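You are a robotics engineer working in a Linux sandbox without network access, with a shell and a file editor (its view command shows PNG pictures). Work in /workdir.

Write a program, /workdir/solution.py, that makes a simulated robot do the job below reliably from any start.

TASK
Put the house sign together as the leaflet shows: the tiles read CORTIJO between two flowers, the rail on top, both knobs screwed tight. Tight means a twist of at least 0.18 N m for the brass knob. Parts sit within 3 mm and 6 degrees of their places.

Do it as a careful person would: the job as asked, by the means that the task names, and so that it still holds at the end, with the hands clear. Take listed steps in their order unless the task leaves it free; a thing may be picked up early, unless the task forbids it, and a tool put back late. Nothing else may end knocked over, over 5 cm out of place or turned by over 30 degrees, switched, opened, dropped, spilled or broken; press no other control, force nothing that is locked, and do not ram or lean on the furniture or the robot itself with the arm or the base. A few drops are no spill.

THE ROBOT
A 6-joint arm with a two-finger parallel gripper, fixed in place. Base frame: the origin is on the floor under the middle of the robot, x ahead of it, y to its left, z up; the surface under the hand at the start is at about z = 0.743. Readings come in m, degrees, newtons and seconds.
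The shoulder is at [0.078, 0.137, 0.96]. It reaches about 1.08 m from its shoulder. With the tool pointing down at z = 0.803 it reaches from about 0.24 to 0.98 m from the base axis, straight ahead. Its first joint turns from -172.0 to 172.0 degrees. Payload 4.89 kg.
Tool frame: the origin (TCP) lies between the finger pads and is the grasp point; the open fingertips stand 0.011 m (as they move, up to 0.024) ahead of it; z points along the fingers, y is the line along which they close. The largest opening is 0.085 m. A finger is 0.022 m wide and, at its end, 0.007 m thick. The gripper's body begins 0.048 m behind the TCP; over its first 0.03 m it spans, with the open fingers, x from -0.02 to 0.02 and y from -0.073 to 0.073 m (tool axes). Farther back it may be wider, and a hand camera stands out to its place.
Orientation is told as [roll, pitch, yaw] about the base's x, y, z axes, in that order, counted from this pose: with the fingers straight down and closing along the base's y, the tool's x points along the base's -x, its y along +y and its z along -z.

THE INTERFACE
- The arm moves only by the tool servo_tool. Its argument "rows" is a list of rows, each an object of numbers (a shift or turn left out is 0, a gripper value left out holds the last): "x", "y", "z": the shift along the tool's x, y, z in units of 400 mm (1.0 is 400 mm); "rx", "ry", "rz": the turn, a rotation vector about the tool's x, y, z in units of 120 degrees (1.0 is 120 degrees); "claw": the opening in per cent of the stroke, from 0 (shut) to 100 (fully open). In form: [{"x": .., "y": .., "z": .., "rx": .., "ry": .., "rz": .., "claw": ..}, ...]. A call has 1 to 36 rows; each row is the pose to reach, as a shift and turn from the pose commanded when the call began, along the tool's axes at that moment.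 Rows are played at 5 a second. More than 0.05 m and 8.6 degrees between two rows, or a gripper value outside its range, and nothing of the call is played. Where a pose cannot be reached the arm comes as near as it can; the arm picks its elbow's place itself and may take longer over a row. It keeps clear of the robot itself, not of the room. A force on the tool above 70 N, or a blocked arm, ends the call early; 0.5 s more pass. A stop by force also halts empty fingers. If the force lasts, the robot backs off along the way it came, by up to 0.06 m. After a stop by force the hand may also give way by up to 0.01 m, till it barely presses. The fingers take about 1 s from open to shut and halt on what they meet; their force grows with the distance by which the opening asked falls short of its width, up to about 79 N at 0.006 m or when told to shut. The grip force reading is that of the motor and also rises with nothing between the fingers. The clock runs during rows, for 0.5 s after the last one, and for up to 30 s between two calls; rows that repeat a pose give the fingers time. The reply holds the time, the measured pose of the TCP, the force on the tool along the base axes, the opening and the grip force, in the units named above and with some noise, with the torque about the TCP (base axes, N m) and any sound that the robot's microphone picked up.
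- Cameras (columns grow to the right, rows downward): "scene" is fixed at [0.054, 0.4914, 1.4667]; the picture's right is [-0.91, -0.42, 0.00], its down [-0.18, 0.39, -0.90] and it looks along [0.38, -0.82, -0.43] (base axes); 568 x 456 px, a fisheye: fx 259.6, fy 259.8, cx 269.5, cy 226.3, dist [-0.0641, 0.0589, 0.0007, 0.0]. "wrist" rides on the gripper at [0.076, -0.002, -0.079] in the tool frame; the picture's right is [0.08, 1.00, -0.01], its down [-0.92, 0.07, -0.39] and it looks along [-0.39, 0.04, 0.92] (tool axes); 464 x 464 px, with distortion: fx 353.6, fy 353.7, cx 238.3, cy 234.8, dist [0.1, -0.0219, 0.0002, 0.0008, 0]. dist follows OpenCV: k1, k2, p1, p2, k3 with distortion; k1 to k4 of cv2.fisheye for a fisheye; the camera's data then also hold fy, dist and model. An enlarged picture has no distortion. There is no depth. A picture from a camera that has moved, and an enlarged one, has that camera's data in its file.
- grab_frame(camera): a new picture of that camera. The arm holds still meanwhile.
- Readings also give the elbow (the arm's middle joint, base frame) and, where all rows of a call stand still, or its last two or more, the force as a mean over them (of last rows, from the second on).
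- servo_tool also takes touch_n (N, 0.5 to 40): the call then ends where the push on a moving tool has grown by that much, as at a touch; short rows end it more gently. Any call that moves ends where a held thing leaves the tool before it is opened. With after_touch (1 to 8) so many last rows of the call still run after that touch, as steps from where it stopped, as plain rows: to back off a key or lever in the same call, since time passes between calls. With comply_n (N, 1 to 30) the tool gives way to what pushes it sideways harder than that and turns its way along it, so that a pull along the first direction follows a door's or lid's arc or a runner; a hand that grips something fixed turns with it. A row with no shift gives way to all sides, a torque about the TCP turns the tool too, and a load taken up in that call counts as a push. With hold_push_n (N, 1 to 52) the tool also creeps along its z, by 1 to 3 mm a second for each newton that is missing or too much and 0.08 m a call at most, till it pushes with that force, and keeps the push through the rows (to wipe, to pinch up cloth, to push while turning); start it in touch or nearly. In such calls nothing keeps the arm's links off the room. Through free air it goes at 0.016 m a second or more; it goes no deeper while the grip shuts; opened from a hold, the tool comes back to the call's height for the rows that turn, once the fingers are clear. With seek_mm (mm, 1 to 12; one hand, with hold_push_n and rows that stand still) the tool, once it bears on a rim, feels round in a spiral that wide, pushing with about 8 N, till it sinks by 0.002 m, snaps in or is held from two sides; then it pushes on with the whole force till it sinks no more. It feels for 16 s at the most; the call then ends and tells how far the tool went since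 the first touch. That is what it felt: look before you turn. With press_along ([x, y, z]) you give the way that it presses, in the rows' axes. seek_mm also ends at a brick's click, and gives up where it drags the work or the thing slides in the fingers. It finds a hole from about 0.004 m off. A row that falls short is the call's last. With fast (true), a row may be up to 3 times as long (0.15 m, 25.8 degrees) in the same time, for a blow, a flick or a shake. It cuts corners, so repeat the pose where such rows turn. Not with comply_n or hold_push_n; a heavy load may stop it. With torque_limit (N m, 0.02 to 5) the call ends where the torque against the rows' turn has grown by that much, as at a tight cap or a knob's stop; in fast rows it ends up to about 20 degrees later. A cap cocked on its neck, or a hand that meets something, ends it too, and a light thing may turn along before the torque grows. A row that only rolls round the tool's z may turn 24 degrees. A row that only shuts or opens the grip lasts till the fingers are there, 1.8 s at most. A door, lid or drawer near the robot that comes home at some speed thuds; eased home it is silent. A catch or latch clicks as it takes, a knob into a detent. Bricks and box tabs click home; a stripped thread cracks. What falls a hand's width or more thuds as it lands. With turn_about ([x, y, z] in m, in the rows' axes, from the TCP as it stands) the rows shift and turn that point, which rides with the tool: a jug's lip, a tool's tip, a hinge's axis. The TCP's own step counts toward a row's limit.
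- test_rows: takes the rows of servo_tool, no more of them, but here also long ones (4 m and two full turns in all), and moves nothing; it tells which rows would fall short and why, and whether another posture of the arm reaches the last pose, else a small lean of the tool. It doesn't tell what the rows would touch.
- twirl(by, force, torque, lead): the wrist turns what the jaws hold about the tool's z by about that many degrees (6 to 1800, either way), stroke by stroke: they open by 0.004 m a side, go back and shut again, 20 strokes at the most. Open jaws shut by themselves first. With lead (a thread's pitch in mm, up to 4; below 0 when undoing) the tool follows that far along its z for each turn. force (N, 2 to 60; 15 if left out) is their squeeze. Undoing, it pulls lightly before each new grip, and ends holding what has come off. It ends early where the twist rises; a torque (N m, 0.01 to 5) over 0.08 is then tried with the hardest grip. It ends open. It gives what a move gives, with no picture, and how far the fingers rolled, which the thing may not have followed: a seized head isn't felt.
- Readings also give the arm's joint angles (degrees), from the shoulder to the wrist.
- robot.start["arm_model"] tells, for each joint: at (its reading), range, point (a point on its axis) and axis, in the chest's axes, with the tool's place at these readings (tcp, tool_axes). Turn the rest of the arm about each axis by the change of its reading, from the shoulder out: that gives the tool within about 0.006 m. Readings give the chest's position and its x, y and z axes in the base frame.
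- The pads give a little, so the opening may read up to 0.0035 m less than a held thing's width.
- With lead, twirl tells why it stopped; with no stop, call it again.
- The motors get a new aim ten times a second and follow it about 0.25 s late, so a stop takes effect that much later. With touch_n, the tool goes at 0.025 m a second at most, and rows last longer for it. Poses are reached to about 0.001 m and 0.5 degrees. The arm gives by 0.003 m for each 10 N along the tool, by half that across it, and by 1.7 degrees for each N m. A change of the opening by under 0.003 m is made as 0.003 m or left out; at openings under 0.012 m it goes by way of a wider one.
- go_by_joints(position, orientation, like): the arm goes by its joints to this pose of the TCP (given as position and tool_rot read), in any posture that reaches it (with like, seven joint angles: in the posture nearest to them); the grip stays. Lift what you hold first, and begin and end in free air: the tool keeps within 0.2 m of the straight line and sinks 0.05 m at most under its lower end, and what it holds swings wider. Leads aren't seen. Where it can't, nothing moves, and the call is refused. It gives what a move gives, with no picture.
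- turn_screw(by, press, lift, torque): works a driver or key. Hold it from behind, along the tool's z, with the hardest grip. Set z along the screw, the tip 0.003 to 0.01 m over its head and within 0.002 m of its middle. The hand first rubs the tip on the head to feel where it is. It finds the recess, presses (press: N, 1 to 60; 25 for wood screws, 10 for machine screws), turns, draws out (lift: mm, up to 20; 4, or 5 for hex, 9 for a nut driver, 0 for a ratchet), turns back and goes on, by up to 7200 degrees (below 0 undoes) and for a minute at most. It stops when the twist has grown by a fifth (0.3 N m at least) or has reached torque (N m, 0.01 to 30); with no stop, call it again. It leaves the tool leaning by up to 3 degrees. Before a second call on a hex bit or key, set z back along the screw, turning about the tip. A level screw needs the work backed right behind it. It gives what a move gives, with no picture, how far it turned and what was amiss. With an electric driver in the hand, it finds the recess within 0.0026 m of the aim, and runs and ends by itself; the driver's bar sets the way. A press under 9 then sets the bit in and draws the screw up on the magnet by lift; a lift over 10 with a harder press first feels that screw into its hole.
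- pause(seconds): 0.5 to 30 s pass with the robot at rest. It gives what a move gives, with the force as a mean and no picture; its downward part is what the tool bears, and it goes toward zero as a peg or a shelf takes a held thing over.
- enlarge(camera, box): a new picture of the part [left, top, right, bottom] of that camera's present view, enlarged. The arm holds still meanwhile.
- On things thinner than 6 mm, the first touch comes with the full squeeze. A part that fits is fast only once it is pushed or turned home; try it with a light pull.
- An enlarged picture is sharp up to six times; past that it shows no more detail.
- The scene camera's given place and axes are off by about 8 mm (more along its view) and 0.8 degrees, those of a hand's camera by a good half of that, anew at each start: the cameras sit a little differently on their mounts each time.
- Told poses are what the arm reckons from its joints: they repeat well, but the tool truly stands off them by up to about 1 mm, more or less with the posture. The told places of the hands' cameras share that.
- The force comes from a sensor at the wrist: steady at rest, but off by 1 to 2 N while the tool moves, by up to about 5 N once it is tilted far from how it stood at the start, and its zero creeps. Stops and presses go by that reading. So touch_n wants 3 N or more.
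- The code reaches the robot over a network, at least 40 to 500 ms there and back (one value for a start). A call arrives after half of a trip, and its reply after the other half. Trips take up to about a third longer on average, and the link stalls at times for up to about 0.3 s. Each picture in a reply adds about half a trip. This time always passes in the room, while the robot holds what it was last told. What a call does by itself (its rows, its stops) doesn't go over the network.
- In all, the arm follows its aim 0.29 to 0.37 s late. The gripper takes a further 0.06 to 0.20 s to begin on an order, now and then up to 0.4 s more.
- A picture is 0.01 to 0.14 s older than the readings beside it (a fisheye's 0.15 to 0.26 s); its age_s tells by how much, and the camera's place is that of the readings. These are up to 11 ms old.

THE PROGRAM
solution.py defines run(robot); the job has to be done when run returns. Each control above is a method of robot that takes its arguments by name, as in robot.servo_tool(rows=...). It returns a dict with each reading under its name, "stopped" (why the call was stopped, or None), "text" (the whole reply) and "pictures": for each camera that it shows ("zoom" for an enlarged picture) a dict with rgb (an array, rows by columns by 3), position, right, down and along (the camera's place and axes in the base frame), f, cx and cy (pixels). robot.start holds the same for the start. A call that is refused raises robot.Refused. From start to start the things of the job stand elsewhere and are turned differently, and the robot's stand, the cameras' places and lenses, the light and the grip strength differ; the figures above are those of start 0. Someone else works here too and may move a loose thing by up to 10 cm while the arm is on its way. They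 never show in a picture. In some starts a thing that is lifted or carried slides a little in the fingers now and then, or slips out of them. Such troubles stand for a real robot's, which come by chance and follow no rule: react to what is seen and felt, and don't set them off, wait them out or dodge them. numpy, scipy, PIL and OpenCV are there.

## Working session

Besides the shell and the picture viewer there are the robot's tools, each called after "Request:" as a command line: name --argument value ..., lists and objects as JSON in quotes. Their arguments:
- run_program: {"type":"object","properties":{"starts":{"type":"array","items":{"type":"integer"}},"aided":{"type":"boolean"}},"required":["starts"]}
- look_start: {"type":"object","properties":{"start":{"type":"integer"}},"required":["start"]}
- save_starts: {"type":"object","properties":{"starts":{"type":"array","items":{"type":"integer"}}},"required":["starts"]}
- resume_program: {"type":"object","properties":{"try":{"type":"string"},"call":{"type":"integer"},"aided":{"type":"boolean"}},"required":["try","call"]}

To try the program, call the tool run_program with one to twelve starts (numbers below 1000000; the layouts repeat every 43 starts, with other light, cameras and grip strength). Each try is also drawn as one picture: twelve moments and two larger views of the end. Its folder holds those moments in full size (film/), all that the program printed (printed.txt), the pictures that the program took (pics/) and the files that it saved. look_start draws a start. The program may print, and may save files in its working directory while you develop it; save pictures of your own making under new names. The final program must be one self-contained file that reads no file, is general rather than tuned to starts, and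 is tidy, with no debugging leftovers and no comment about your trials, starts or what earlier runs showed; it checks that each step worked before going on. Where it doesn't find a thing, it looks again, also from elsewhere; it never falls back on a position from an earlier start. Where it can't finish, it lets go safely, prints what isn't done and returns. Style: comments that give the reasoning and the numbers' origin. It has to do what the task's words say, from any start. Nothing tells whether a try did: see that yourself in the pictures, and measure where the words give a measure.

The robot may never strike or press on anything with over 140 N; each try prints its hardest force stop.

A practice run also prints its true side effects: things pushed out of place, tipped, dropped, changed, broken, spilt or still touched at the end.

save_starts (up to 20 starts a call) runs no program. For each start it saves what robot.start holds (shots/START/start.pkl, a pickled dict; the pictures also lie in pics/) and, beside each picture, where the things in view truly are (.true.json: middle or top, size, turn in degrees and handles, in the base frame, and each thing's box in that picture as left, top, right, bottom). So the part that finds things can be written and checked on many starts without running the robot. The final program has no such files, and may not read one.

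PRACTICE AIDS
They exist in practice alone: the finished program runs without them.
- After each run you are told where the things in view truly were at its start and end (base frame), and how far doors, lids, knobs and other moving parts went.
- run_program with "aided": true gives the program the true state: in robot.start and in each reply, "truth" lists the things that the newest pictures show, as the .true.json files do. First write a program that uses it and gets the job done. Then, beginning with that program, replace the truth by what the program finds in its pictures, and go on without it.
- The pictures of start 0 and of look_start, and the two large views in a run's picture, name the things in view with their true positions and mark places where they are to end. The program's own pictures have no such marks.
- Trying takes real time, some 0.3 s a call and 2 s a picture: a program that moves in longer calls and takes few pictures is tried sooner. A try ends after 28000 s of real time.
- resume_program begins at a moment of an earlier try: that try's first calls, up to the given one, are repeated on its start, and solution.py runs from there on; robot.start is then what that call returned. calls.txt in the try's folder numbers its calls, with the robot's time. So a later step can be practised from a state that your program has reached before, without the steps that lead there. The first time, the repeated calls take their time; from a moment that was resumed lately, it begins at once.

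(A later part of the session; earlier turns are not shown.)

```bash
cd /workdir && cat src/00_head.py src/10_arm.py src/20_view.py
```

```text
"""Puts the house sign together: nine tiles, the top rail, two brass knobs."""
from collections import Counter
from functools import lru_cache, partial
from itertools import islice, product

import cv2
import numpy as np
from scipy import ndimage
from scipy.optimize import least_squares
from scipy.spatial.transform import Rotation

MM = 0.001
X, Y, Z = np.eye(3)
DOWN = np.diag([-1.0, 1.0, -1.0])  # the tool's axes at roll = pitch = yaw = 0


class Trouble(Exception):
    """A step did not work; the text says what was seen or felt."""


# ---------------------------------------------------------------- geometry

def norm(v):
    return np.linalg.norm(v, axis=-1)


def unit(v):
    return v / (norm(v)[..., None] + 1e-12)


def wrap(degrees):
    return (degrees + 180.0) % 360.0 - 180.0


def heading(v):
    return np.degrees(np.arctan2(v[1], v[0]))


def towards(degrees):
    return np.array([np.cos(np.radians(degrees)), np.sin(np.radians(degrees)), 0.0])


def turn(vector):
    """The rotation matrix of a rotation vector in degrees."""
    return cv2.Rodrigues(np.radians(np.asarray(vector, float)))[0]


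def turn_of(matrix):
    return Rotation.from_matrix(matrix).as_rotvec(degrees=True)


def swing(a, b):
    """The shortest rotation vector that takes direction a to direction b."""
    axis = np.cross(a, b)
    return unit(axis) * np.degrees(np.arctan2(norm(axis), a @ b))


class Pose:
    """A place p and axes R (as columns)."""

    def __init__(self, p=(0, 0, 0), R=np.eye(3)):
        self.p, self.R = np.array(p, float), np.array(R, float)

    def __mul__(self, other):
        return Pose(self.p + self.R @ other.p, self.R @ other.R)

    def inverse(self):
        return Pose(-self.R.T @ self.p, self.R.T)

    def out(self, points):
        """From this pose's own coordinates to those that it is given in."""
        return np.asarray(points, float) @ self.R.T + self.p

    def into(self, points):
        return (np.asarray(points, float) - self.p) @ self.R

    def shifted(self, by):
        return Pose(self.p + by, self.R)

    def at_height(self, z):
        return self.shifted((z - self.p[2]) * Z)

    def turned(self, vector, about=None):
        about = self.p if about is None else about
        return Pose(about + turn(vector) @ (self.p - about), turn(vector) @ self.R)

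    def angle_to(self, other):
        return norm(turn_of(self.R.T @ other.R))

    @property
    def yaw(self):
        return heading(self.R[:, 0])


def upright(p, yaw):
    return Pose(p, turn(yaw * Z))


def levelled(axes):
    """The axes, turned until the steepest of them points straight up or down."""
    steepest = axes[:, np.argmax(abs(axes[2]))]
    return turn(swing(steepest * np.sign(steepest[2]), Z)) @ axes


def pointing(yaw, pitch=0.0):
    """Tool axes with the fingers down, then raised by pitch towards the heading yaw."""
    return turn(yaw * Z) @ turn(-pitch * Y) @ DOWN


# ---------------------------------------------------------------- the arm

STROKE = 85 * MM
ROWS_PER_CALL = 36
ROW_SHIFT, ROW_TURN = 0.4, 120.0  # the units of servo_tool
FREE_STEP, FREE_TURN = 0.045, 7.5  # per row, just inside the limits of 0.05 m and 8.6 degrees


def tip_reach(opening):
    """How far the fingertips stand ahead of the TCP: on an arc from 24 mm shut to 11 mm open."""
    return (24.3 - 13.3 * (opening / STROKE) ** 2.4) * MM


class Arm:
    """Moves in the base frame. Every move is reckoned from the measured pose, so errors don't add up."""

    def __init__(self, robot):
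        self.robot = robot
        self.note(robot.start)
        model = robot.start["arm_model"]
        point, axis = np.array(model["point"]), np.array(model["axis"])
        self.base = np.array(robot.start["chest position"]) + point[0]
        self.side = (point[5] - point[0]) @ axis[1]  # the wrist's offset from the arm's plane
        self.stretch = sum(norm(np.cross(point[b] - point[a], axis[1])) for a, b in ((1, 3), (3, 4)))
        self.knuckle = abs((point[6] - point[5]) @ axis[5])
        self.hand = (np.array(model["tcp"]) - point[5]) @ axis[6]
        self.roll_limit = model["range"][6][1]

    def note(self, reply):
        self.reply = reply
        axes = Rotation.from_euler("xyz", reply["tool_rot"], degrees=True).as_matrix() @ DOWN
        self.pose = Pose(reply["position"], axes)
        self.opening = reply["gripper_width"]
        self.force = np.array(reply.get("mean force", reply["contact_force"]))
        self.torque = np.array(reply["torque"])
        self.roll = reply["joint angles"][6]
        return reply

    def radius(self, p):
        return norm((p - self.base)[..., :2])

    def bearing(self, p):
        return heading(p - self.base)

    def around(self, radius, bearing, z):
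        return np.append((self.base + radius * towards(bearing))[:2], z)

    def wrist(self, pose):
        return pose.out(-self.hand * Z)

    def posture(self, pose):
        """For a tool pose: where the forearm ends, and the angles of the first and last joint."""
        wrist = self.wrist(pose)
        first = self.bearing(wrist) - np.degrees(np.arcsin(min(1.0, self.side / self.radius(wrist))))
        across = towards(first + 90)
        link = unit(np.cross(pose.R[:, 2], across))
        last = heading([-link @ pose.R[:, 0], link @ pose.R[:, 1]])
        return wrist - self.knuckle * link - self.side * across, first, last

    def overreach(self, pose):
        """Above 0 if the pose is too far away; 6 mm are kept in hand for corrections."""
        return norm(self.posture(pose)[0] - self.base) - self.stretch + 6 * MM

    def reaches(self, *poses):
        for pose in poses:
            wrist = self.wrist(pose)
            nearest = 0.45 if self.bearing(wrist) > 50 else 0.33  # on the left the elbow meets the camera's mast
            if self.radius(wrist) < nearest or self.overreach(pose) > 0 or abs(self.posture(pose)[2]) > self.roll_limit - 5:
                return False
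        return True

    def drawn_in(self, pose, radius=2.0):
        """The pose, brought towards the base until it is within reach and the wrist within the radius."""
        inward = -towards(self.bearing(self.wrist(pose)))
        pose = pose.shifted(max(0, self.radius(self.wrist(pose)) - radius) * inward)
        return pose.shifted(1.15 * max(0, self.overreach(pose)) * inward)  # the arm slopes by up to 30 degrees

    def between(self, a, b, step, degrees):
        """Poses from a to b. Seen from above the wrist goes straight, and the hand spins
        the way round that its last joint allows, so that what it holds stays level."""
        leans, yaws = [], []
        for pose in (a, b):
            _, first, last = self.posture(pose)
            lean = swing(-Z, pose.R[:, 2])
            yaw = heading(-turn(-lean) @ pose.R[:, 0])
            leans.append(turn(-yaw * Z) @ lean)
            yaws.append(first - last + wrap(yaw - first + last))
        way = max(norm(b.p - a.p), norm(self.wrist(b) - self.wrist(a)))
        count = int(np.ceil(max(way / step, np.hypot(yaws[1] - yaws[0], norm(leans[1] - leans[0])) / degrees, 1)))
        while True:
            path = []
            for t in np.arange(1, count + 1) / count:
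                yaw, lean, wrist, z = [(1 - t) * u + t * v for u, v in
                                       (yaws, leans, map(self.wrist, (a, b)), (a.p[2], b.p[2]))]
                axes = turn(yaw * Z) @ turn(lean) @ DOWN
                path.append(Pose(wrist + self.hand * axes[:, 2], axes).at_height(z))
            if all(p.angle_to(q) < FREE_TURN + 0.2 and norm(q.p - p.p) < FREE_STEP + MM
                   for p, q in zip([a] + path, path)):
                return path
            count += 1

    def play(self, path, opening=None, **options):
        """Sends poses as rows. Tells whether all of them ran."""
        while path:
            rows = []
            for pose in path[:ROWS_PER_CALL]:
                # The arm follows in steps of 1 mm and 0.5 degrees along the base axes. Asking
                # for whole steps leaves half a step of error at the most.
                shift = np.rint((pose.p - self.pose.p) / MM) * MM
                twist = np.rint(turn_of(pose.R @ self.pose.R.T) / 0.5) * 0.5
                values = [*(shift @ self.pose.R / ROW_SHIFT), *(twist @ self.pose.R / ROW_TURN)]
                rows.append(dict(zip(("x", "y", "z", "rx", "ry", "rz"), map(float, values))))
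            if opening is not None:
                rows[0]["claw"] = float(100 * opening / STROKE)
            reply = self.note(self.robot.servo_tool(rows=rows, **options))
            if reply["stopped"] or "out of reach" in reply["text"]:
                return False
            path = path[ROWS_PER_CALL:]
            if path:
                path = self.between(self.pose, path[0], FREE_STEP + 0.003, FREE_TURN) + path[1:]
        return True

    def move(self, *stations, step=FREE_STEP, degrees=FREE_TURN, opening=None, rest=0, **options):
        """Straight lines through the stations. It dwells at the corners, which the lag would cut."""
        path, last = [], self.pose
        for station in stations:
            path += path[-1:] + self.between(last, station, step, degrees)
            last = station
        return self.play(path + path[-1:] * rest, opening, **options)

    def spin(self, by, rate=23.0, lead=0.0, **options):
        """Rolls the hand round its own axis, rate degrees a row, advancing by lead for each turn.
        Tells whether it got all the way."""
        count = int(np.clip(np.ceil(abs(by) / rate), 1, ROWS_PER_CALL))
        rows = [{"rz": float(angle / ROW_TURN), "z": float(lead * angle / 360 / ROW_SHIFT)}
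                for angle in by * np.arange(1, count + 1) / count]
        return not self.note(self.robot.servo_tool(rows=rows, **options))["stopped"]

    def grip(self, opening):
        self.play([self.pose], opening)
        return self.opening

    def feel(self):
        """The steady force on the tool."""
        self.note(self.robot.pause(seconds=0.5))
        return self.force


# ---------------------------------------------------------------- pictures

def blur(image, sigma):
    return cv2.GaussianBlur(image, (0, 0), sigma)


def sample(image, pixels):
    """The image's values at an array of (column, row) places."""
    flat = np.asarray(pixels, np.float32).reshape(-1, 2)
    padded = np.concatenate([flat, np.zeros((1000 - len(flat) % 1000, 2), np.float32)]).reshape(-1, 1000, 2)
    values = cv2.remap(image, padded, None, cv2.INTER_LINEAR, borderMode=cv2.BORDER_REPLICATE)
    return values.reshape((-1,) + image.shape[2:])[:len(flat)].reshape(pixels.shape[:-1] + image.shape[2:])


def behind(eye, points, boxes):
    """Which points are hidden from the eye by boxes, each a pair of its low and high corner."""
    way = points - eye
    way = np.where(abs(way) < 1e-9, 1e-9, way)
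    hidden = np.zeros(points.shape[:-1], bool)
    for low, high in boxes:
        a, b = (low - eye) / way, (high - eye) / way
        enter, leave = np.minimum(a, b).max(-1), np.maximum(a, b).min(-1)
        hidden |= (enter < leave) & (enter < 1) & (leave > 0)
    return hidden


def box(x, y, z):
    """A box from three ranges in mm; a single number means plus and minus that much."""
    return np.array([sorted(span) if np.ndim(span) else (-span, span) for span in (x, y, z)], float).T * MM


def corners(solid):
    return np.array(list(product(*solid.T)))


def finger_boxes(opening):
    """In tool axes: each pad, its back, which thickens in steps, and the links, which spread
    out towards the gripper's body. The steps were felt out on an edge."""
    half, tip = opening / 2 / MM, tip_reach(opening) / MM
    steps = [(11.5, 0, 7.5, -0.5, 38), (11.5, 4, 12, 5, 10), (12, 4, 14.5, 9, 40), (20, 3, 34, 36, 62)]
    return [box(width, (side * (half + inner), side * (half + outer)), (tip - back, tip - front))
            for width, inner, outer, front, back in steps for side in (-1, 1)]


class Grid:
    """A level raster: columns run along x, rows along y."""

    def __init__(self, centre, half, cell):
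        self.cell, self.count = cell, int(2 * half / cell) + 1
        self.origin = np.asarray(centre[:2], float) - cell * (self.count // 2)

    def place(self, column, row, z):
        column, row, z = np.broadcast_arrays(column, row, z)
        return np.stack([self.origin[0] + column * self.cell, self.origin[1] + row * self.cell, z], -1)

    def places(self, z):
        return self.place(*np.meshgrid(np.arange(self.count), np.arange(self.count)), z)

    def cells(self, points):
        return (np.asarray(points)[..., :2] - self.origin) / self.cell


class View:
    """An undistorted picture of the wrist camera. lens.mount corrects the camera's told pose."""

    def __init__(self, picture, lens, tool, opening):
        self.picture, self.lens, self.tool, self.opening = picture, lens, tool, opening
        self.rgb, self.smoothed = picture["rgb"].astype(np.float32), {}
        self.size = self.rgb.shape[1::-1]
        self.f, self.centre = picture["f"], np.array([picture["cx"], picture["cy"]])
        self.told = told_pose(picture)
        self.clear = np.ones(self.rgb.shape[:2], np.uint8)  # 0 where the fingers are in the way
        for solid in finger_boxes(opening):
            self.cover(tool.out(corners(solid + np.array([[-lens.doubt], [lens.doubt]]))))

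    @property
    def pose(self):
        return self.told * self.lens.mount

    def repainted(self, rgb):
        """The same view with other pixels, and with the fingers not masked."""
        view = View({**self.picture, "rgb": rgb}, self.lens, self.tool, self.opening)
        view.clear[:] = 1
        return view

    def smooth(self, sigma):
        sigma = max(0.7, round(0.6 * sigma))
        if sigma not in self.smoothed:
            self.smoothed[sigma] = blur(self.rgb, sigma)
        return self.smoothed[sigma]

    def cover(self, points):
        outline = cv2.convexHull(np.clip(self.project(points), -2e4, 2e4).astype(np.int32))
        cv2.fillConvexPoly(self.clear, outline, 0)

    def project(self, points):
        local = self.pose.into(points)
        return self.f * local[..., :2] / np.maximum(local[..., 2:], 0.01) + self.centre

    def rays(self, pixels):
        flat = (np.asarray(pixels, float) - self.centre) / self.f
        return np.concatenate([flat, np.ones_like(flat[..., :1])], -1) @ self.pose.R.T

    def on_level(self, pixels, z):
        rays, eye = self.rays(pixels), self.pose.p
        return eye + rays * (z - eye[2]) / rays[..., 2:]

    def shows(self, pixels, margin=3):
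        inside = ((pixels > margin) & (pixels < np.array(self.size) - 1 - margin)).all(-1)
        return inside & (sample(self.clear, pixels) > 0)

    def flatten(self, image, grid, z):
        """The image as it would lie on the grid at height z, and where it is valid."""
        pose = self.pose
        lens = np.array([[self.f, 0, self.centre[0]], [0, self.f, self.centre[1]], [0, 0, 1]])
        warp = lens @ pose.R.T @ np.column_stack([grid.cell * X, grid.cell * Y, grid.place(0, 0, z) - pose.p])
        shape = (grid.count, grid.count)
        flat = cv2.warpPerspective(image, warp, shape, flags=cv2.INTER_LINEAR | cv2.WARP_INVERSE_MAP,
                                   borderMode=cv2.BORDER_REPLICATE)
        clear = cv2.erode(self.clear, np.ones((5, 5)), borderValue=0)
        valid = cv2.warpPerspective(clear, warp, shape, flags=cv2.INTER_NEAREST | cv2.WARP_INVERSE_MAP)
        index = np.arange(grid.count)
        return flat, (valid > 0) & (warp[2, 0] * index + warp[2, 1] * index[:, None] + warp[2, 2] > 0)


def told_pose(picture):
    axes = np.column_stack([picture["right"], picture["down"], picture["along"]])
    return Pose(picture["position"], Rotation.from_matrix(axes).as_matrix())


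class Lens:
    """The wrist camera."""

    def __init__(self, arm):
        self.arm = arm
        picture = arm.robot.grab_frame(camera="wrist")["pictures"]["wrist"]
        self.f, self.centre = picture["f"], np.array([picture["cx"], picture["cy"]])
        self.size = np.array(picture["rgb"].shape[1::-1])
        self.bracket = arm.pose.inverse() * told_pose(picture)
        self.mount = Pose()
        self.doubt = 7 * MM  # how far off the fingers may appear; the told place is about 5 mm out

    def at(self, tool):
        return tool * self.bracket * self.mount

    def pixels(self, tool, points):
        local = self.at(tool).into(points)
        return self.f * local[..., :2] / np.maximum(local[..., 2:], 0.01) + self.centre

    def look(self, points=None, margin=8 * MM):
        """A picture enlarged to the points with a margin round them, or the whole view."""
        low, high = np.zeros(2), self.size
        if points is not None:
            points = np.reshape(points, (-1, 3))
            pixels = np.clip(self.pixels(self.arm.pose, points), 0, self.size)
            distance = norm(points.mean(0) - self.at(self.arm.pose).p)
            half = np.ptp(pixels, axis=0).max() / 2 + self.f * margin / distance
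            half = np.clip(half, self.size.min() / 12, self.size.min() / 2)  # sharp up to six times
            middle = np.clip((pixels.min(0) + pixels.max(0)) / 2, half, self.size - half)
            low, high = middle - half, middle + half
        reply = self.arm.robot.enlarge(camera="wrist", box=[int(round(v)) for v in (*low, *high)])
        return View(reply["pictures"]["zoom"], self, self.arm.pose, self.arm.opening)

    def aimed(self, point, axes, distance, row=-0.15):
        """The tool pose with these axes that has the point a little above the picture's middle."""
        return Pose(point - axes @ self.at(Pose()).out(distance * unit(np.array([0, row, 1.0]))), axes)
```

```bash
cd /workdir && cat src/40_parts.py src/70_grasp.py src/85_hand.py
```

```text
# ---------------------------------------------------------------- the parts
# Sizes in mm, measured in enlarged pictures of a kit whose tiles are 60 mm tall. A kit's parts share
# one scale, which is found from its frame. x runs the way that the sign reads, -y is its front.

TILE_WIDTH, TILE_THICK, TILE_HEIGHT = 30.2, 7.2, 59.8
PITCH = 33.5  # from pocket to pocket
POCKET_FLOOR, LIP_TOP, WALL_TOP = 12.0, 23.0, 36.4
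STUD, POST_TOP, STUD_TOP, STUD_RADIUS = 160.7, 72.1, 89.5, 3.0  # STUD: from the frame's middle
RAIL_HALF, RAIL_WIDTH, RAIL_THICK, RAIL_LIP = 171.5, 17.8, 5.5, 7.5
KNOB_WIDTH = 24.8
KNOB_PROFILE = [(0, 9), (4, 9), (7, 12.4), (16, 12.4), (21.6, 9), (24, 4), (28, 5), (33, 1)]  # height, radius


def tile_shape():
    """Its origin is the middle of its foot."""
    body = box(TILE_WIDTH / 2, TILE_THICK / 2, (0, TILE_HEIGHT))
    shown = box(TILE_WIDTH / 2, TILE_THICK / 2, (20, TILE_HEIGHT))  # a holder or a pocket hides the rest
    lines = box_lines(shown, foot=False)
    top, sides = [[line for line in lines if (line[0][2] == line[1][2]) == level] for level in (True, False)]
    return Shape([body], joined(strokes(top, 2.4 * MM), strokes(sides, 6 * MM)))


def frame_shape():
    """Its origin is the middle of its underside."""
    plate = box(177.5, 35, (0, 6))
    posts = [box((end * STUD - 7.8, end * STUD + 7.8), 7.8, (6, POST_TOP)) for end in (-1, 1)]
    rings = [box((end * 168, end * 192.5), 2.5, (30, 70)) for end in (-1, 1)]
    studs = [box((end * STUD - 3, end * STUD + 3), 3, (POST_TOP, STUD_TOP)) for end in (-1, 1)]
    walls = [box(150.5, (-7, -4), (6, LIP_TOP)), box(150.5, (4, 7), (6, WALL_TOP))]
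    sides, ends = [[line for line in box_lines(plate, foot=False) if line[0][k] != line[1][k]] for k in (0, 1)]
    return Shape([plate, *posts, *rings, *studs, *walls],
                 joined(strokes(sides, 9 * MM), strokes(ends, 4 * MM),
                        *[strokes(box_lines(post, foot=False), 4 * MM) for post in posts]))


def rail_shape():
    """Its origin is the middle of the face that rests on the posts; the lips hang below that."""
    bar = box(RAIL_HALF, RAIL_WIDTH / 2, (0, RAIL_THICK))
    lips = [box(150.5, (side * 5.5, side * 7.6), (-RAIL_LIP, 1)) for side in (-1, 1)]
    profile = np.array([(150.5, 4.2, 0), (150.5, 4.2, -3), (150.5, 7.5, -RAIL_LIP), (150.5, 7.5, 0)]) * MM
    lip_lines = [*zip(profile, profile * (-1, 1, 1)), *zip(profile, profile[1:])]
    lip_lines += [(a * (-1, 1, 1), b * (-1, 1, 1)) for a, b in lip_lines[len(profile):]]
    lines = box_lines(bar) + [*np.array(lip_lines), *np.array(lip_lines) * (1, -1, 1)]
    holes = [ring(np.array([end * STUD, 0, z]) * MM, 3.9 * MM, 12) for end in (-1, 1) for z in (0, RAIL_THICK)]
    return Shape([bar, *lips],
                 joined(*[strokes([(a, b)], 6 * MM if norm(b - a) > 0.1 else 2.5 * MM) for a, b in lines], *holes))


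class KnobShape(Shape):
    """A turned part. Its origin is the middle of its foot, where the thread opens."""

    enough = 0.54  # brass mirrors the wood round it, so it may match only 0.6; bare wood gives up to 0.5

    def __init__(self, profile=KNOB_PROFILE):
        self.heights, self.radii = np.array(profile).T * MM
        creases = profile[:4] + profile[5:] + [(0, 4.2)]  # the dome is smooth; the thread's mouth is countersunk
        super().__init__([box(10, 10, (0, 24)), box(12.4, 5, (7, 16)), box(5, 12.4, (7, 16)), box(4, 4, (24, 33))],
                         joined(*[ring(z * MM * Z, r * MM, int(8 + 2 * r)) for z, r in creases]))

    def edges(self, eye):
        lines = []
        for z0, z1, r0, r1 in zip(self.heights, self.heights[1:], self.radii, self.radii[1:]):
            # A cone's outline runs where its surface normal is square to the line of sight.
            cosine = (r0 + (r1 - r0) * (eye[2] - z0) / (z1 - z0)) / (norm(eye[:2]) + 1e-9)
            for side in (-1, 1) if abs(cosine) < 1 else ():
                spoke = towards(heading(eye) + side * np.degrees(np.arccos(cosine)))
                lines.append((r0 * spoke + z0 * Z, r1 * spoke + z1 * Z))
        points, tangents = joined((self.points, self.tangents), *[strokes([line], 2.2 * MM) for line in lines])
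        way = points[:, None] + unit(eye - points)[:, None] * np.geomspace(0.7 * MM, 30 * MM, 14)[:, None]
        inside = norm(way[..., :2]) < np.interp(way[..., 2], self.heights, self.radii, 0, 0) - 0.15 * MM
        return points[~inside.any(1)], tangents[~inside.any(1)]


TILE, FRAME, RAIL, KNOB = tile_shape(), frame_shape(), rail_shape(), KnobShape()
WHOLE_TILE = Shape(TILE.boxes, joined(*[strokes([(a, b)], norm(b - a) / 6.5) for a, b in box_lines(TILE.boxes[0])]))
HOLDER = Shape([box(24, 13, (0, 16)), box(24, 28, (0, 5.5))], ((), ()))  # the piece of a holder round one tile
BUMP = Shape([box(8, 3, (-10, 0))], ((), ()))  # something unseen that a fingertip has met
ON_SIDE = turn(90 * Y)  # the axes of a part that lies with its top end towards x

# ---------------------------------------------------------------- ways to take hold

class Grasp:
    """The fingers close along the line across on a point of the thing, with their tips depth beyond it. They
    point down, but for a tilt round that line. lean tips the hand sideways; a standing tile follows that as the
    fingers shut, other things are held by their edges. All lengths are given in mm."""

    def __init__(self, thing, point, across, width, gap, depth, lift, tilt=0, lean=0, cost=0.0):
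        self.width = width * MM * thing.scale
        self.opening, self.lift = min(STROKE, self.width + 2 * gap * MM), lift * MM
        self.cost = cost + abs(tilt) / 8 + (lean / 3) ** 2
        point, (along, _, up) = thing.out(np.array(point) * MM), pad_axes(across).T
        axes = pad_axes(across) @ pointing(0, tilt)
        square = Pose(point - (tip_reach(self.width) - depth * MM) * axes[:, 2], axes)
        tool = square.turned(lean * along, point)
        tips = tool.out(corners(box(11.5, self.opening / 2 / MM + 8, (0, tip_reach(self.width) / MM))))
        rise = max(0, thing.corners()[:, 2].min() + 2 * MM - tips[:, 2].min()) * up / up[2]  # keeps them off the table
        shut = square if thing.shape is TILE and thing.stands else tool
        self.tool = thing.pose.inverse() * tool.shifted(rise)  # the tool in the thing's coordinates
        self.hold = shut.shifted(rise).inverse() * thing.pose  # the held thing in the tool's


def tile_grasps(tile):
    """By the faces. Between close neighbours the fingers open less, go in only with their thin ends,
    or keep to one side."""
    return [Grasp(tile, (x, 0, TILE_HEIGHT - depth), side * tile.pose.R[:, 1], TILE_THICK, gap, 0, 70, tilt, lean,
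                  abs(x) / 4 + (7 - gap) / 3 + (22 - depth) / 4)
            for side, x, (gap, depth), tilt, lean in product(
                (1, -1), (0, -4, 4, -9, 9, -13, 13, -17, 17), ((7, 22), (3.5, 22), (3.5, 4)), range(-32, 33, 8),
                (0, -4, 4, -8, 8))]


def rail_grasps(rail, offsets=(0, -15, 15), leans=(0,)):
    """Across the middle, where it balances."""
    return [Grasp(rail, (x, 0, 0), side * rail.pose.R[:, 1], RAIL_WIDTH, gap, 6, 30, tilt, lean,
                  (x / 12) ** 2 + (8 - gap) / 2)
            for side, x, gap, tilt, lean in product((1, -1), offsets, (8, 3), range(-42, 43, 6), leans)]


def awkward_rail_grasps(rail):
    """Off its middle or by its edges it may tip or slip, so these are best used low over the table."""
    return rail_grasps(rail, range(-60, 61, 15), (0, -4, 4, -8, 8, -12, 12))


def sideways_rail_grasps(rail):
    """Lying on its side, by its back and its upper lip."""
    return [Grasp(rail, (x, 0, -1), side * rail.pose.R[:, 2], RAIL_THICK + RAIL_LIP, 4, -3, 30, tilt, 0, (x / 12) ** 2)
            for side, x, tilt in product((1, -1), range(-45, 46, 15), range(-30, 31, 10))]


def frame_grasps(frame):
    """Across both walls of its channel."""
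    return [Grasp(frame, (0, 0, 18), side * frame.pose.R[:, 1], 14.5, 9, 8, 30, tilt)
            for side, tilt in product((1, -1), range(-30, 31, 6))]


def knob_grasps(knob, tilts=(0,)):
    """By the band, from any side. The knob is round, so in the hand it is the same from all of them."""
    grasps = []
    for yaw, gap, tilt in product(range(0, 360, 15), (9, 4), tilts):
        across = knob.pose.R @ towards(yaw + 90)
        grasps.append(Grasp(knob, (0, 0, 11.5), across, KNOB_WIDTH, gap, 8.5, 45, tilt, cost=(9 - gap) / 4))
        grasps[-1].hold = grasps[-1].hold * upright((0, 0, 0), yaw)
    return grasps


def fitting_grasps(thing):
    """The grasps from which the thing can go straight into the sign."""
    if thing.shape is RAIL:
        return rail_grasps(thing) if thing.pose.R[2, 2] > 0.65 else []
    return (tile_grasps if thing.shape is TILE else knob_grasps)(thing) if thing.stands else []


def fallen_grasps(thing):
    """A tile or knob that doesn't stand is taken across any of its widths that lies nearly level;
    where it is propped up on something, also off its middle or with less of the fingers."""
    x, y, z = thing.pose.R.T
    if thing.shape is KNOB:
        middle, spans = 15.5, [(y, KNOB_WIDTH, 0)]
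    else:
        middle, spans = TILE_HEIGHT / 2, [(z, TILE_HEIGHT, 0)]
        spans += [(*span, shift) for span in ((x, TILE_WIDTH), (y, TILE_THICK)) for shift in (0, -12, 12, 22)]
    return [Grasp(thing, (0, 0, middle + shift), side * across, width, gap, depth, 45, tilt,
                  cost=(9 - gap) / 4 + abs(shift) / 3 + 5.5 - depth)
            for (across, width, shift), side, (gap, depth), tilt in product(
                spans, (1, -1), ((9, 5.5), (4, 5.5), (4, 1.5)), range(-60, 61, 15)) if abs(across[2]) < 0.6]


def turning_ways(bench, rail, pose):
    """Held lightly by one end, the rail swivels in the fingers. With its other end on the table it can be raised
    until it is in line with the hand, rolled over, and laid down again. Gives a grasp, the way up and the way down."""
    there = rail.moved(pose)
    for end, side in product((1, -1), (1, -1)):
        grasp = Grasp(there, (end * 150, 0, 0), side * pose.R[:, 1], RAIL_WIDTH, 6, 6, 30)
        pin, foot = there.out(np.array([(end * x, 0, RAIL_THICK / 2) for x in (150, -RAIL_HALF)]) * MM)
        tool, axis = pose * grasp.tool, unit(np.cross(pin - foot, Z))
        up, down = [[tool.turned(yaw * Z, pin).turned(-90 * share * axis, pin).turned(40 * share * axis, foot)
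                     for share in np.linspace(0, 1, 25)] for yaw in (0, 180)]
        if all(bench.crowding(station, grasp, rail) < 3 for station in up[::3] + down[::3]):
            yield grasp, up[4:], down[:3:-1]  # from and to 3 cm above the table


def detours(bench, thing):
    """Moves on the table that make a thing easier to fit, the most helpful first: grasps, and goals for them."""
    places = bench.free_places(thing)
    if thing.shape is RAIL:
        roll, grasps = 90 * round(heading(thing.pose.R[2, :0:-1]) / 90), awkward_rail_grasps
        if abs(roll) == 90:  # it tips onto its back at 24 degrees, but onto its lips only where the hand can't lean
            roll, grasps = roll + 37 * np.sign(roll), sideways_rail_grasps
        goals = [thing.resting(place.R @ turn(yaw * Z) @ turn(roll * X), place.p) for place in places for yaw in (0, 180)]
        yield grasps(thing), [goal for goal in goals if abs(roll) < 180 or any(turning_ways(bench, thing, goal))]
        return
    standing = [place * upright((0, 0, 0), yaw) for place in places for yaw in range(0, 360, 30)]
    if thing.stands:
        yield tile_grasps(thing) if thing.shape is TILE else knob_grasps(thing, range(-24, 25, 8)), standing
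        return
    yield fallen_grasps(thing), standing
    # With its top end towards the robot, the hand has the most room to lean over that end.
    yield fallen_grasps(thing), [
        thing.resting(turn((bench.arm.bearing(place.p) + 180) * Z) @ ON_SIDE @ turn(roll * Z), place.p)
        for place in places for roll in range(0, 360, 90)]


def plans(bench, thing, grasps, goals):
    """Grasps that work both where the thing is and at one of the goals: cost, grasp, the goal's number."""
    for grasp in sorted(grasps, key=lambda grasp: grasp.cost):
        cost = grasp.cost + bench.crowding(thing.pose * grasp.tool, grasp, thing)
        if cost < np.inf:
            roll = bench.arm.posture(thing.pose * grasp.tool)[2]
            tools = [goal * grasp.hold.inverse() for goal in goals]
            costs = [bench.crowding(tool, grasp, thing) + abs(bench.arm.posture(tool)[2] - roll) / 300
                     + (norm(swing(-Z, tool.R[:, 2])) / 45) ** 4 + 0.5 * number / len(tools) for number, tool in enumerate(tools)]
            if min(costs, default=np.inf) < np.inf:
                yield cost + min(costs), grasp, int(np.argmin(costs))


def best_plan(bench, thing, grasps, goals):
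    return min(islice(plans(bench, thing, grasps, goals), 24), key=lambda plan: plan[0], default=None)


def stud_overreach(arm, frame):
    """The fingers must point straight down over both studs, from 2 cm above a knob's first place there."""
    tools = [Pose(frame.out(np.array([end * STUD, 0, STUD_TOP + 45]) * MM), DOWN) for end in (-1, 1)]
    return max(map(arm.overreach, tools))


def rail_overreach(arm, rail):
    """The hand must get at the rail's middle, leaning only along it."""
    axes = [pointing(rail.pose.yaw + side, tilt) for side in (0, 180) for tilt in (-36, 36)]
    return min(arm.overreach(Pose(rail.pose.p + 0.03 * Z - 0.02 * tool[:, 2], tool)) for tool in axes)


def nearer_places(bench, bar, overreach):
    """A few poses that bring the frame or the rail within reach by the shortest free
    way, and leave room to grip the other parts."""
    low, high = bar.shape.boxes[:, 0].min(0), bar.shape.boxes[:, 1].max(0)
    rim = strokes(box_lines(np.array([low, np.append(high[:2], low[2] + 6 * MM)]), foot=False), 8 * MM)[0]

    def after(move, share=1.0):
        return bar.moved(bar.pose * upright(share * MM * np.append(move[:2], 0), share * move[2]))

    def works(move):
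        moved = after(move)
        if overreach(bench.arm, moved) > -6 * MM or bench.room.beyond(moved.out(rim)).max() > 0.015:
            return False
        way = np.concatenate([after(move, share).out(rim) for share in (0.25, 0.5, 0.75)])
        return (all(other.distance(moved.out(rim)).min() > 0.01 for other in bench.things(but=bar))
                and all(other is bar or moved.distance(other.middle) > 0.038 and other.distance(way).min() > 3 * MM
                        for other in bench.parts()))

    moves = sorted(product(range(-210, 211, 15), range(-120, 121, 8), range(-24, 25, 2)),
                   key=lambda move: norm(np.array(move) * (1, 1, 2)))
    return [after(move).pose for move in islice(filter(works, moves), 8)]

# ---------------------------------------------------------------- picking and placing

class Hand:
    """Takes things, carries them and sets them down, looking and feeling at each stage."""

    def __init__(self, scout):
        self.scout, self.bench, self.arm, self.lens = scout, scout.bench, scout.arm, scout.lens
        self.grasp, self.origin = None, None  # of what it holds

    def pick(self, thing, grasp):
        arm, bench = self.arm, self.bench
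        bench.travel(bench.raised(thing.pose * grasp.tool), min(STROKE, grasp.opening + 0.02))
        # A last look, with the hand turned as it will grip. The middle of a long part tells only how far aside it is.
        long = thing.shape in (FRAME, RAIL)
        view = self.lens.look() if long else self.lens.look(thing.corners(), 15 * MM)
        spin = 0 if long or thing.shape is KNOB and thing.stands else 5
        fit(thing, [view], (4, 2, 1.2), (0 if long else 5, 5, 0, 0, 0, spin, 0), bench.parts(), turn(thing.pose.yaw * Z))
        if not thing.seen(0.1):
            self.scout.lose(thing)
            raise Trouble(f"the {thing.name} isn't where it was")
        tool = thing.pose * grasp.tool
        clear, above = way_up(tool, grasp.lift)
        bench.go(above, step=0.02, opening=grasp.opening)
        arrived = arm.move(clear, tool, step=5 * MM, touch_n=6) or norm(arm.pose.p - tool.p) < 2 * MM
        if not arrived:
            tips = arm.pose.out([(0, side * (arm.opening / 2 + 4 * MM), tip_reach(arm.opening)) for side in (-1, 1)])
            bench.clutter += [Thing(BUMP, Pose(tip, pad_axes(tool.R[:, 1])), 1.0) for tip in tips]
        if not arrived or not -3.5 * MM < arm.grip(0) - grasp.width < 2.5 * MM:  # the pads give by up to 3.5 mm
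            felt = f"the fingers shut to {arm.opening / MM:.1f} mm" if arrived else "the hand was stopped"
            arm.grip(grasp.opening)
            arm.move(*way_up(arm.pose, grasp.lift), step=0.01)
            self.scout.lose(thing)
            raise Trouble(f"{felt} at the {thing.name}")
        # The hand may have stopped a little off; across the fingers the grip takes that up.
        hold = grasp.hold.shifted(arm.pose.into(tool.p) * (1, 0, 1))
        bench.strike(thing)
        bench.held, self.grasp, self.origin = thing.moved(hold), grasp, thing.pose
        bench.go(arm.pose.shifted(15 * MM * Z), step=5 * MM)
        bench.go(arm.pose.at_height(above.p[2]), step=0.015)

    def tool_for(self, goal):
        return goal * self.bench.held.pose.inverse()

    def carry(self, goal):
        """Brings the thing high over the goal and sees how it sits in the fingers now."""
        arm, bench = self.arm, self.bench
        bench.travel(bench.raised(self.tool_for(goal)))
        if arm.opening < self.grasp.width - 3.5 * MM:
            raise Trouble(f"the {bench.held.name} has left the fingers")
        held, long, axes = bench.in_hand()[0], bench.held.shape is RAIL, pad_axes(arm.pose.R[:, 1])
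        held.shape = WHOLE_TILE if held.shape is TILE else held.shape
        view = self.lens.look(held.corners(), 15 * MM)
        still = fit(held, [view], (1.5, 1), (0, 1, 0, 0, 0, 1 if long else 0, 0), axes=axes)
        # Things slide down. A tile shows too few edges to tell its tilt as well, and the rail's ends are out of sight.
        slid = best_of(fit(still.moved(still.pose.shifted(-sink * MM * axes[:, 2])), [view], (2, 1),
                           (0, 0, 3, 0, 0, 0, 0), axes=axes) for sink in range(-4, 21, 4))
        fit(slid, [view], (1.5, 1), (0, 0, 3, 0, 5, 0, 0) if long else (2, 0, 3, 0, 0, 0, 0), axes=axes)
        print('  hold', (still.pose.into(slid.pose.p) * 1000).round(1), turn_of(still.pose.R.T @ slid.pose.R).round(1), '%.2f %.2f' % (still.match, slid.match), true_hold(bench))  #DEV
        has_slid = slid.match > still.match + 0.15 and norm(slid.pose.p - still.pose.p) > 2 * MM
        bench.held.pose = arm.pose.inverse() * (slid if has_slid else still).pose

    def lower(self, goal, entry, touch):
        """Straight down from entry above the goal until it touches. Returns how far short of the goal that is."""
        arm, tool = self.arm, self.tool_for(goal)
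        self.bench.go(tool.shifted((entry + 5 * MM) * Z), step=0.015)
        self.bench.go(tool.shifted(entry * Z))  # a short last move is the most exact
        arm.move(arm.pose.at_height(tool.p[2] - 4 * MM), step=2 * MM, touch_n=touch)
        print('  lower', (goal.into((arm.pose * self.bench.held.pose).p) * 1000).round(1), arm.reply['stopped'])  #DEV
        return arm.pose.p[2] - tool.p[2]

    def insert(self, goal, entry, slack, touch, shifts):
        """Lowers the thing at each of the shifts (x and y in mm, yaw) in turn, until it gets within slack of the goal."""
        for x, y, yaw in shifts:
            short = self.lower(goal * upright((x * MM, y * MM, 0), yaw), entry, touch)
            if short < -3.5 * MM:
                raise Trouble(f"the {self.bench.held.name} has met nothing")
            if short < slack:
                return
            self.bench.go(self.arm.pose.at_height(self.tool_for(goal).p[2] + entry), step=5 * MM)
        raise Trouble(f"the {self.bench.held.name} doesn't go down into its place")

    def release(self, goal):
        """Lets go and rises. Returns the thing, entered as standing at the goal."""
        arm, bench = self.arm, self.bench
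        thing, bench.held = bench.held.moved(goal), None
        if thing.shape is FRAME:
            bench.frame = thing
        else:
            bench.loose.append(thing)
        arm.grip(self.grasp.opening)
        bench.go(*map(arm.drawn_in, way_up(arm.pose, self.grasp.lift)), step=0.012)
        return thing

    def nudge(self, bar, grasps, goals):
        """Moves the frame or the rail a short way, low over the table. Tells whether there was a way to."""
        plan = best_plan(self.bench, bar, grasps, goals)
        if plan:
            _, grasp, number = plan
            self.pick(bar, grasp)
            self.bench.go(self.tool_for(goals[number]).shifted(grasp.lift * Z), step=0.01, degrees=2)
            self.insert(goals[number], 0.015, 5 * MM, 10 if bar.shape is FRAME else 6, [(0, 0, 0)])
            self.bench.note_place(self.release(goals[number]))
        return bool(plan)

    def turn_over(self, rail):
        """Turns the rail from its back onto its lips. Tells whether there was room to."""
        arm = self.arm
        for grasp, up, down in turning_ways(self.bench, rail, rail.pose):
            self.pick(rail, grasp)
            arm.grip(arm.opening - 1.5 * MM)
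            if not (arm.play(up) and arm.spin(arm.posture(down[0])[2] - arm.roll, 8) and arm.play(down)):
                raise Trouble("the rail could not be turned over")
            arm.move(arm.pose.shifted(-0.035 * Z), step=2 * MM, touch_n=4)
            show(arm, '  turned over')  #DEV
            self.scout.lose(self.release(rail.pose.turned(180 * rail.pose.R[:, 0])))
            self.scout.take_stock()
            return True
        return False

    def rearrange(self, thing):
        """Moves a part on the table so that it is easier to fit, and sees how it has come to rest.
        Tells whether there was a way to."""
        if thing.shape is RAIL and thing.pose.R[2, 2] < -0.99 and self.turn_over(thing):
            return True
        for grasps, goals in detours(self.bench, thing):
            plan = best_plan(self.bench, thing, grasps, goals)
            if plan:
                _, grasp, number = plan
                self.pick(thing, grasp)
                self.carry(goals[number])
                if self.lower(goals[number], 0.02, 4) > 4 * MM:
                    raise Trouble(f"something is under the {thing.name}")
                self.scout.lose(self.release(goals[number]))
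                self.scout.take_stock()
                return True
        return False

    def fetch(self, name, goals):
        """Takes a part so that it can go to one of the goals, and returns which. A part that lies
        on its side is stood up first, and one that is awkward to get at is first moved to a free place."""
        for _ in range(6):  # a tile that lies on its face may take five moves
            things = sorted((thing for thing in self.bench.loose if thing.name == name),
                            key=lambda thing: (not thing.stands, norm(thing.pose.p - goals[0].p)))
            for thing in things:
                plan = best_plan(self.bench, thing, fitting_grasps(thing), goals)
                if plan:
                    self.pick(thing, plan[1])
                    return plan[2]
            if not any(map(self.rearrange, things)):
                break
        raise Trouble(f"there is no way to take the {name} to its place")

    def put_away(self):
        """After trouble: sets down what the hand still holds, or notes where it was lost."""
        arm, bench = self.arm, self.bench
        if not bench.held:
            return
        arm.feel()
        held = bench.in_hand()[0]
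        axes = levelled(held.pose.R)
        if arm.opening < 3 * MM:  # thinner than any part
            bench.held = None
            self.scout.lose(held.moved(held.resting(axes, np.append(held.middle[:2], bench.table))))
            return
        places = [] if held.shape is FRAME else bench.free_places(held)
        goals = (held.resting(place.R @ turn((yaw - held.pose.yaw) * Z) @ axes, place.p)
                 for place in places for yaw in range(0, 360, 180 if held.shape is RAIL else 45))
        goal = next((goal for goal in goals if bench.crowding(self.tool_for(goal), self.grasp, None) < 3), self.origin)
        tool = self.tool_for(goal)
        bench.travel(bench.raised(tool))
        # It may hang lower than is known, so all of the way down is felt.
        arm.move(tool.shifted(self.grasp.lift * Z), tool.shifted(-4 * MM * Z), step=4 * MM, touch_n=5)
        self.scout.lose(self.release(goal))
```

```bash
cd /workdir && grep -n "\.force\|feel()" solution.py; grep -n "on_level\|STUD_RADIUS" -r tools dev | head; cat src/60_bench.py
```

```text
143:        self.force = np.array(reply.get("mean force", reply["contact_force"]))
255:        return self.force
1842:        arm.feel()
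2080:            arm.feel()

# ---------------------------------------------------------------- getting about above the table

@lru_cache(maxsize=None)
def finger_points(opening_mm):
    """Points on the fingers' surfaces, closer together than a tile is thick."""
    points = []
    for solid in finger_boxes(opening_mm * MM):
        lines = [np.linspace(low, high, int((high - low) / (6.5 * MM)) + 2) for low, high in solid.T]
        lattice = np.stack(np.meshgrid(*lines), -1).reshape(-1, 3)
        points.append(lattice[((lattice == solid[0]) | (lattice == solid[1])).any(1)])
    return np.concatenate(points)


def pad_axes(across):
    """For fingers that close along this line: a level way between them, that line, and the steepest way between them."""
    up = unit(Z - across[2] * across)
    return np.column_stack([np.cross(across, up), across, up])


def way_up(tool, lift):
    """The stations that take open fingers off a thing: along their pads, then straight up."""
    clear = tool.shifted(25 * MM * pad_axes(tool.R[:, 1])[:, 2])
    return clear, clear.at_height(tool.p[2] + lift)


class Area:
    """A convex area, seen from above, that grows as places are added."""

    def __init__(self):
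        self.outline = np.zeros((0, 2))

    def add(self, points):
        points = np.concatenate([self.outline, np.reshape(points, (-1, 3))[:, :2]])
        self.outline = cv2.convexHull(points.astype(np.float32))[:, 0].astype(float)

    def beyond(self, points):
        """How far the points lie outside; below 0 inside."""
        outward = unit(np.roll(self.outline, -1, axis=0) - self.outline)[:, ::-1] * (1, -1)
        outward = np.concatenate([outward, unit(outward + np.roll(outward, 1, axis=0))])  # blunts the corners
        return (np.asarray(points)[..., :2] @ outward.T - (self.outline @ outward.T).max(0)).max(-1)


class Bench:
    """What is known of the table and the things on it, and how the hand gets about above them."""

    def __init__(self, arm, lens):
        self.arm, self.lens = arm, lens
        self.table = TOLD_TABLE  # until the first survey measures it
        self.frame, self.loose = None, []
        self.clutter = []  # holders and the like, whose places are only inferred
        self.fitted = {}  # the parts in the frame, with their poses in its coordinates
        self.held = None  # the part in the hand, with its pose in the tool's coordinates
        self.top = Area()  # where parts have stood, so that there is table top
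        self.room = Area()  # that, and all between it and the robot

    def assembly(self, frame):
        return [frame] + [part.moved(frame.pose * part.pose) for part in self.fitted.values()]

    def parts(self):
        return (self.assembly(self.frame) if self.frame else []) + self.loose

    def things(self, but=None):
        return [thing for thing in self.parts() + self.clutter if thing is not but]

    def in_hand(self):
        return [self.held.moved(self.arm.pose * self.held.pose)] if self.held else []

    def strike(self, thing):
        self.frame = None if thing is self.frame else self.frame
        self.loose = [other for other in self.loose if other is not thing]

    def note_place(self, thing):
        self.top.add(thing.middle if thing.shape is RAIL else thing.corners())  # the rail's ends may overhang
        self.room.add(thing.corners())

    def bulk(self, tool):
        """Balls round the gripper's body, the camera and the wrist joints: their centres and radii."""
        forearm, first, _ = self.arm.posture(tool)
        palm = [(0, y * MM, -68 * MM) for y in (-45, -22, 0, 22, 45)]
        shank = [(0, 0, z * MM) for z in (-100, -140, -190)]
        joints = [self.arm.wrist(tool), forearm + self.arm.side * towards(first + 90), forearm]
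        return (np.array([*tool.out(palm + shank), self.lens.at(tool).out(-12 * MM * Z), *joints]),
                np.repeat([20, 42, 30, 60, 90], [5, 3, 1, 1, 2]) * MM)

    def outermost(self, tool):
        """Points that stick out below and to the sides: of the fingers, the camera and what is held."""
        fingers = corners(box(12, 50, (0, 24)))
        camera = self.lens.at(Pose()).out(corners(box(22, 22, (-30, 5))))
        return tool.out(np.concatenate([fingers, camera] + ([self.held.corners()] if self.held else [])))

    def has_room(self, tool):
        """Walls and the leaflet's easel may stand just outside the parts. The wrist, with the forearm
        beside it, keeps over them; the hand may stand out further the higher it is, as the easel leans back."""
        centres, radii = self.bulk(tool)
        hand = self.room.beyond(centres) + radii - 0.45 * (centres[:, 2] - self.table)
        return self.room.beyond(self.arm.wrist(tool)) < 0.04 and hand[:-3].max() < 0.05

    def crowding(self, tool, grasp, thing):
        """A cost for how near the hand comes to other things on its way down to the pose; inf if it can't get there."""
        clear, above = way_up(tool, grasp.lift)
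        if (norm(swing(-Z, tool.R[:, 2])) > 65 or not self.arm.reaches(tool, above, tool.shifted(grasp.lift * Z))
                or not self.has_room(tool)):
            return np.inf
        fingers = tool.out(np.concatenate([finger_points(round(gap / MM)) for gap in (grasp.width, grasp.opening)]))
        points, radii = joined(self.bulk(tool), (fingers, np.zeros(len(fingers))))
        if (points[:, 2] - radii).min() < self.table + 1 * MM or self.lens.at(tool).p[2] < self.table + 45 * MM:
            return np.inf
        # Nothing here overhangs but the frame's rings, so the end of the way and one place above it will do.
        points, radii = joined((points, radii), (points + clear.p - tool.p, radii))
        cost = 0.0
        for other in self.things(but=thing):
            near = slice(None) if other.distance(tool.p) < 0.09 else radii > 0
            gap = (other.distance(points[near]) - radii[near]).min()
            if gap < 0.5 * MM and other not in self.clutter:
                return np.inf
            cost += 6 * np.exp(-gap / (2 * MM)) + np.exp(-gap / (15 * MM))
        return cost

    def free_height(self):
        """3 cm above everything known, and above a frame not yet found."""
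        return 0.03 + max([self.table + 0.095] + [thing.corners()[:, 2].max() for thing in self.things()])

    def raised(self, tool):
        return self.arm.drawn_in(tool.shifted(max(0, self.free_height() - self.outermost(tool)[:, 2].min()) * Z))

    def go(self, *stations, **options):
        if not self.arm.move(*stations, **options):
            raise Trouble(f"a move ended early: {self.arm.reply['stopped'] or 'out of reach'}")

    def travel(self, goal, opening=None):
        """Up, across above everything, and down. For a wide turn the hand first comes in, away from the easel."""
        stations = [self.raised(self.arm.pose), self.raised(goal)]
        if abs(self.arm.posture(goal)[2] - self.arm.roll) > 20:
            sweep = max(norm((self.outermost(pose) - self.arm.wrist(pose))[:, :2]).max() for pose in stations)
            stations[1:1] = [self.arm.drawn_in(pose, 0.87 - sweep) for pose in stations]
        stations.append(goal)
        stations = [b for a, b in zip([self.arm.pose] + stations, stations)
                    if b is goal or norm(b.p - a.p) > 3 * MM or a.angle_to(b) > 1]
        self.go(*stations, step=0.03 if self.held else FREE_STEP, opening=opening, rest=1)

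    def free_places(self, thing):
        """Level poses on the table with much room round them, at an easy distance, the best first."""
        long = thing.shape is RAIL
        spots = Grid(self.top.outline.mean(0), 0.5, 0.02).places(self.table).reshape(-1, 3)
        places = [upright(spot, yaw) for spot in spots[self.top.beyond(spots) < 0]
                  for yaw in range(0, 180, 15 if long else 180)]
        line = np.outer(np.linspace(-RAIL_HALF, RAIL_HALF, 15) * MM if long else [0], X)
        points = np.array([place.out(line) for place in places])
        room = np.min([other.distance(points).min(1) for other in self.things(but=thing)], axis=0)
        outside = self.room.beyond(points).max(1)
        rating = np.minimum(room, 0.1) - 0.15 * abs(self.arm.radius(points.mean(1)) - 0.62) - 0.1 * outside
        best = []
        for i in np.argsort(-rating):
            if (room[i] > (0.025 if long else 0.055) and outside[i] < 0 and len(best) < (24 if long else 6)
                    and all(norm(points[i] - points[j]).max() > 0.05 for j in best)):
                best.append(i)
        return [places[i] for i in best]
```

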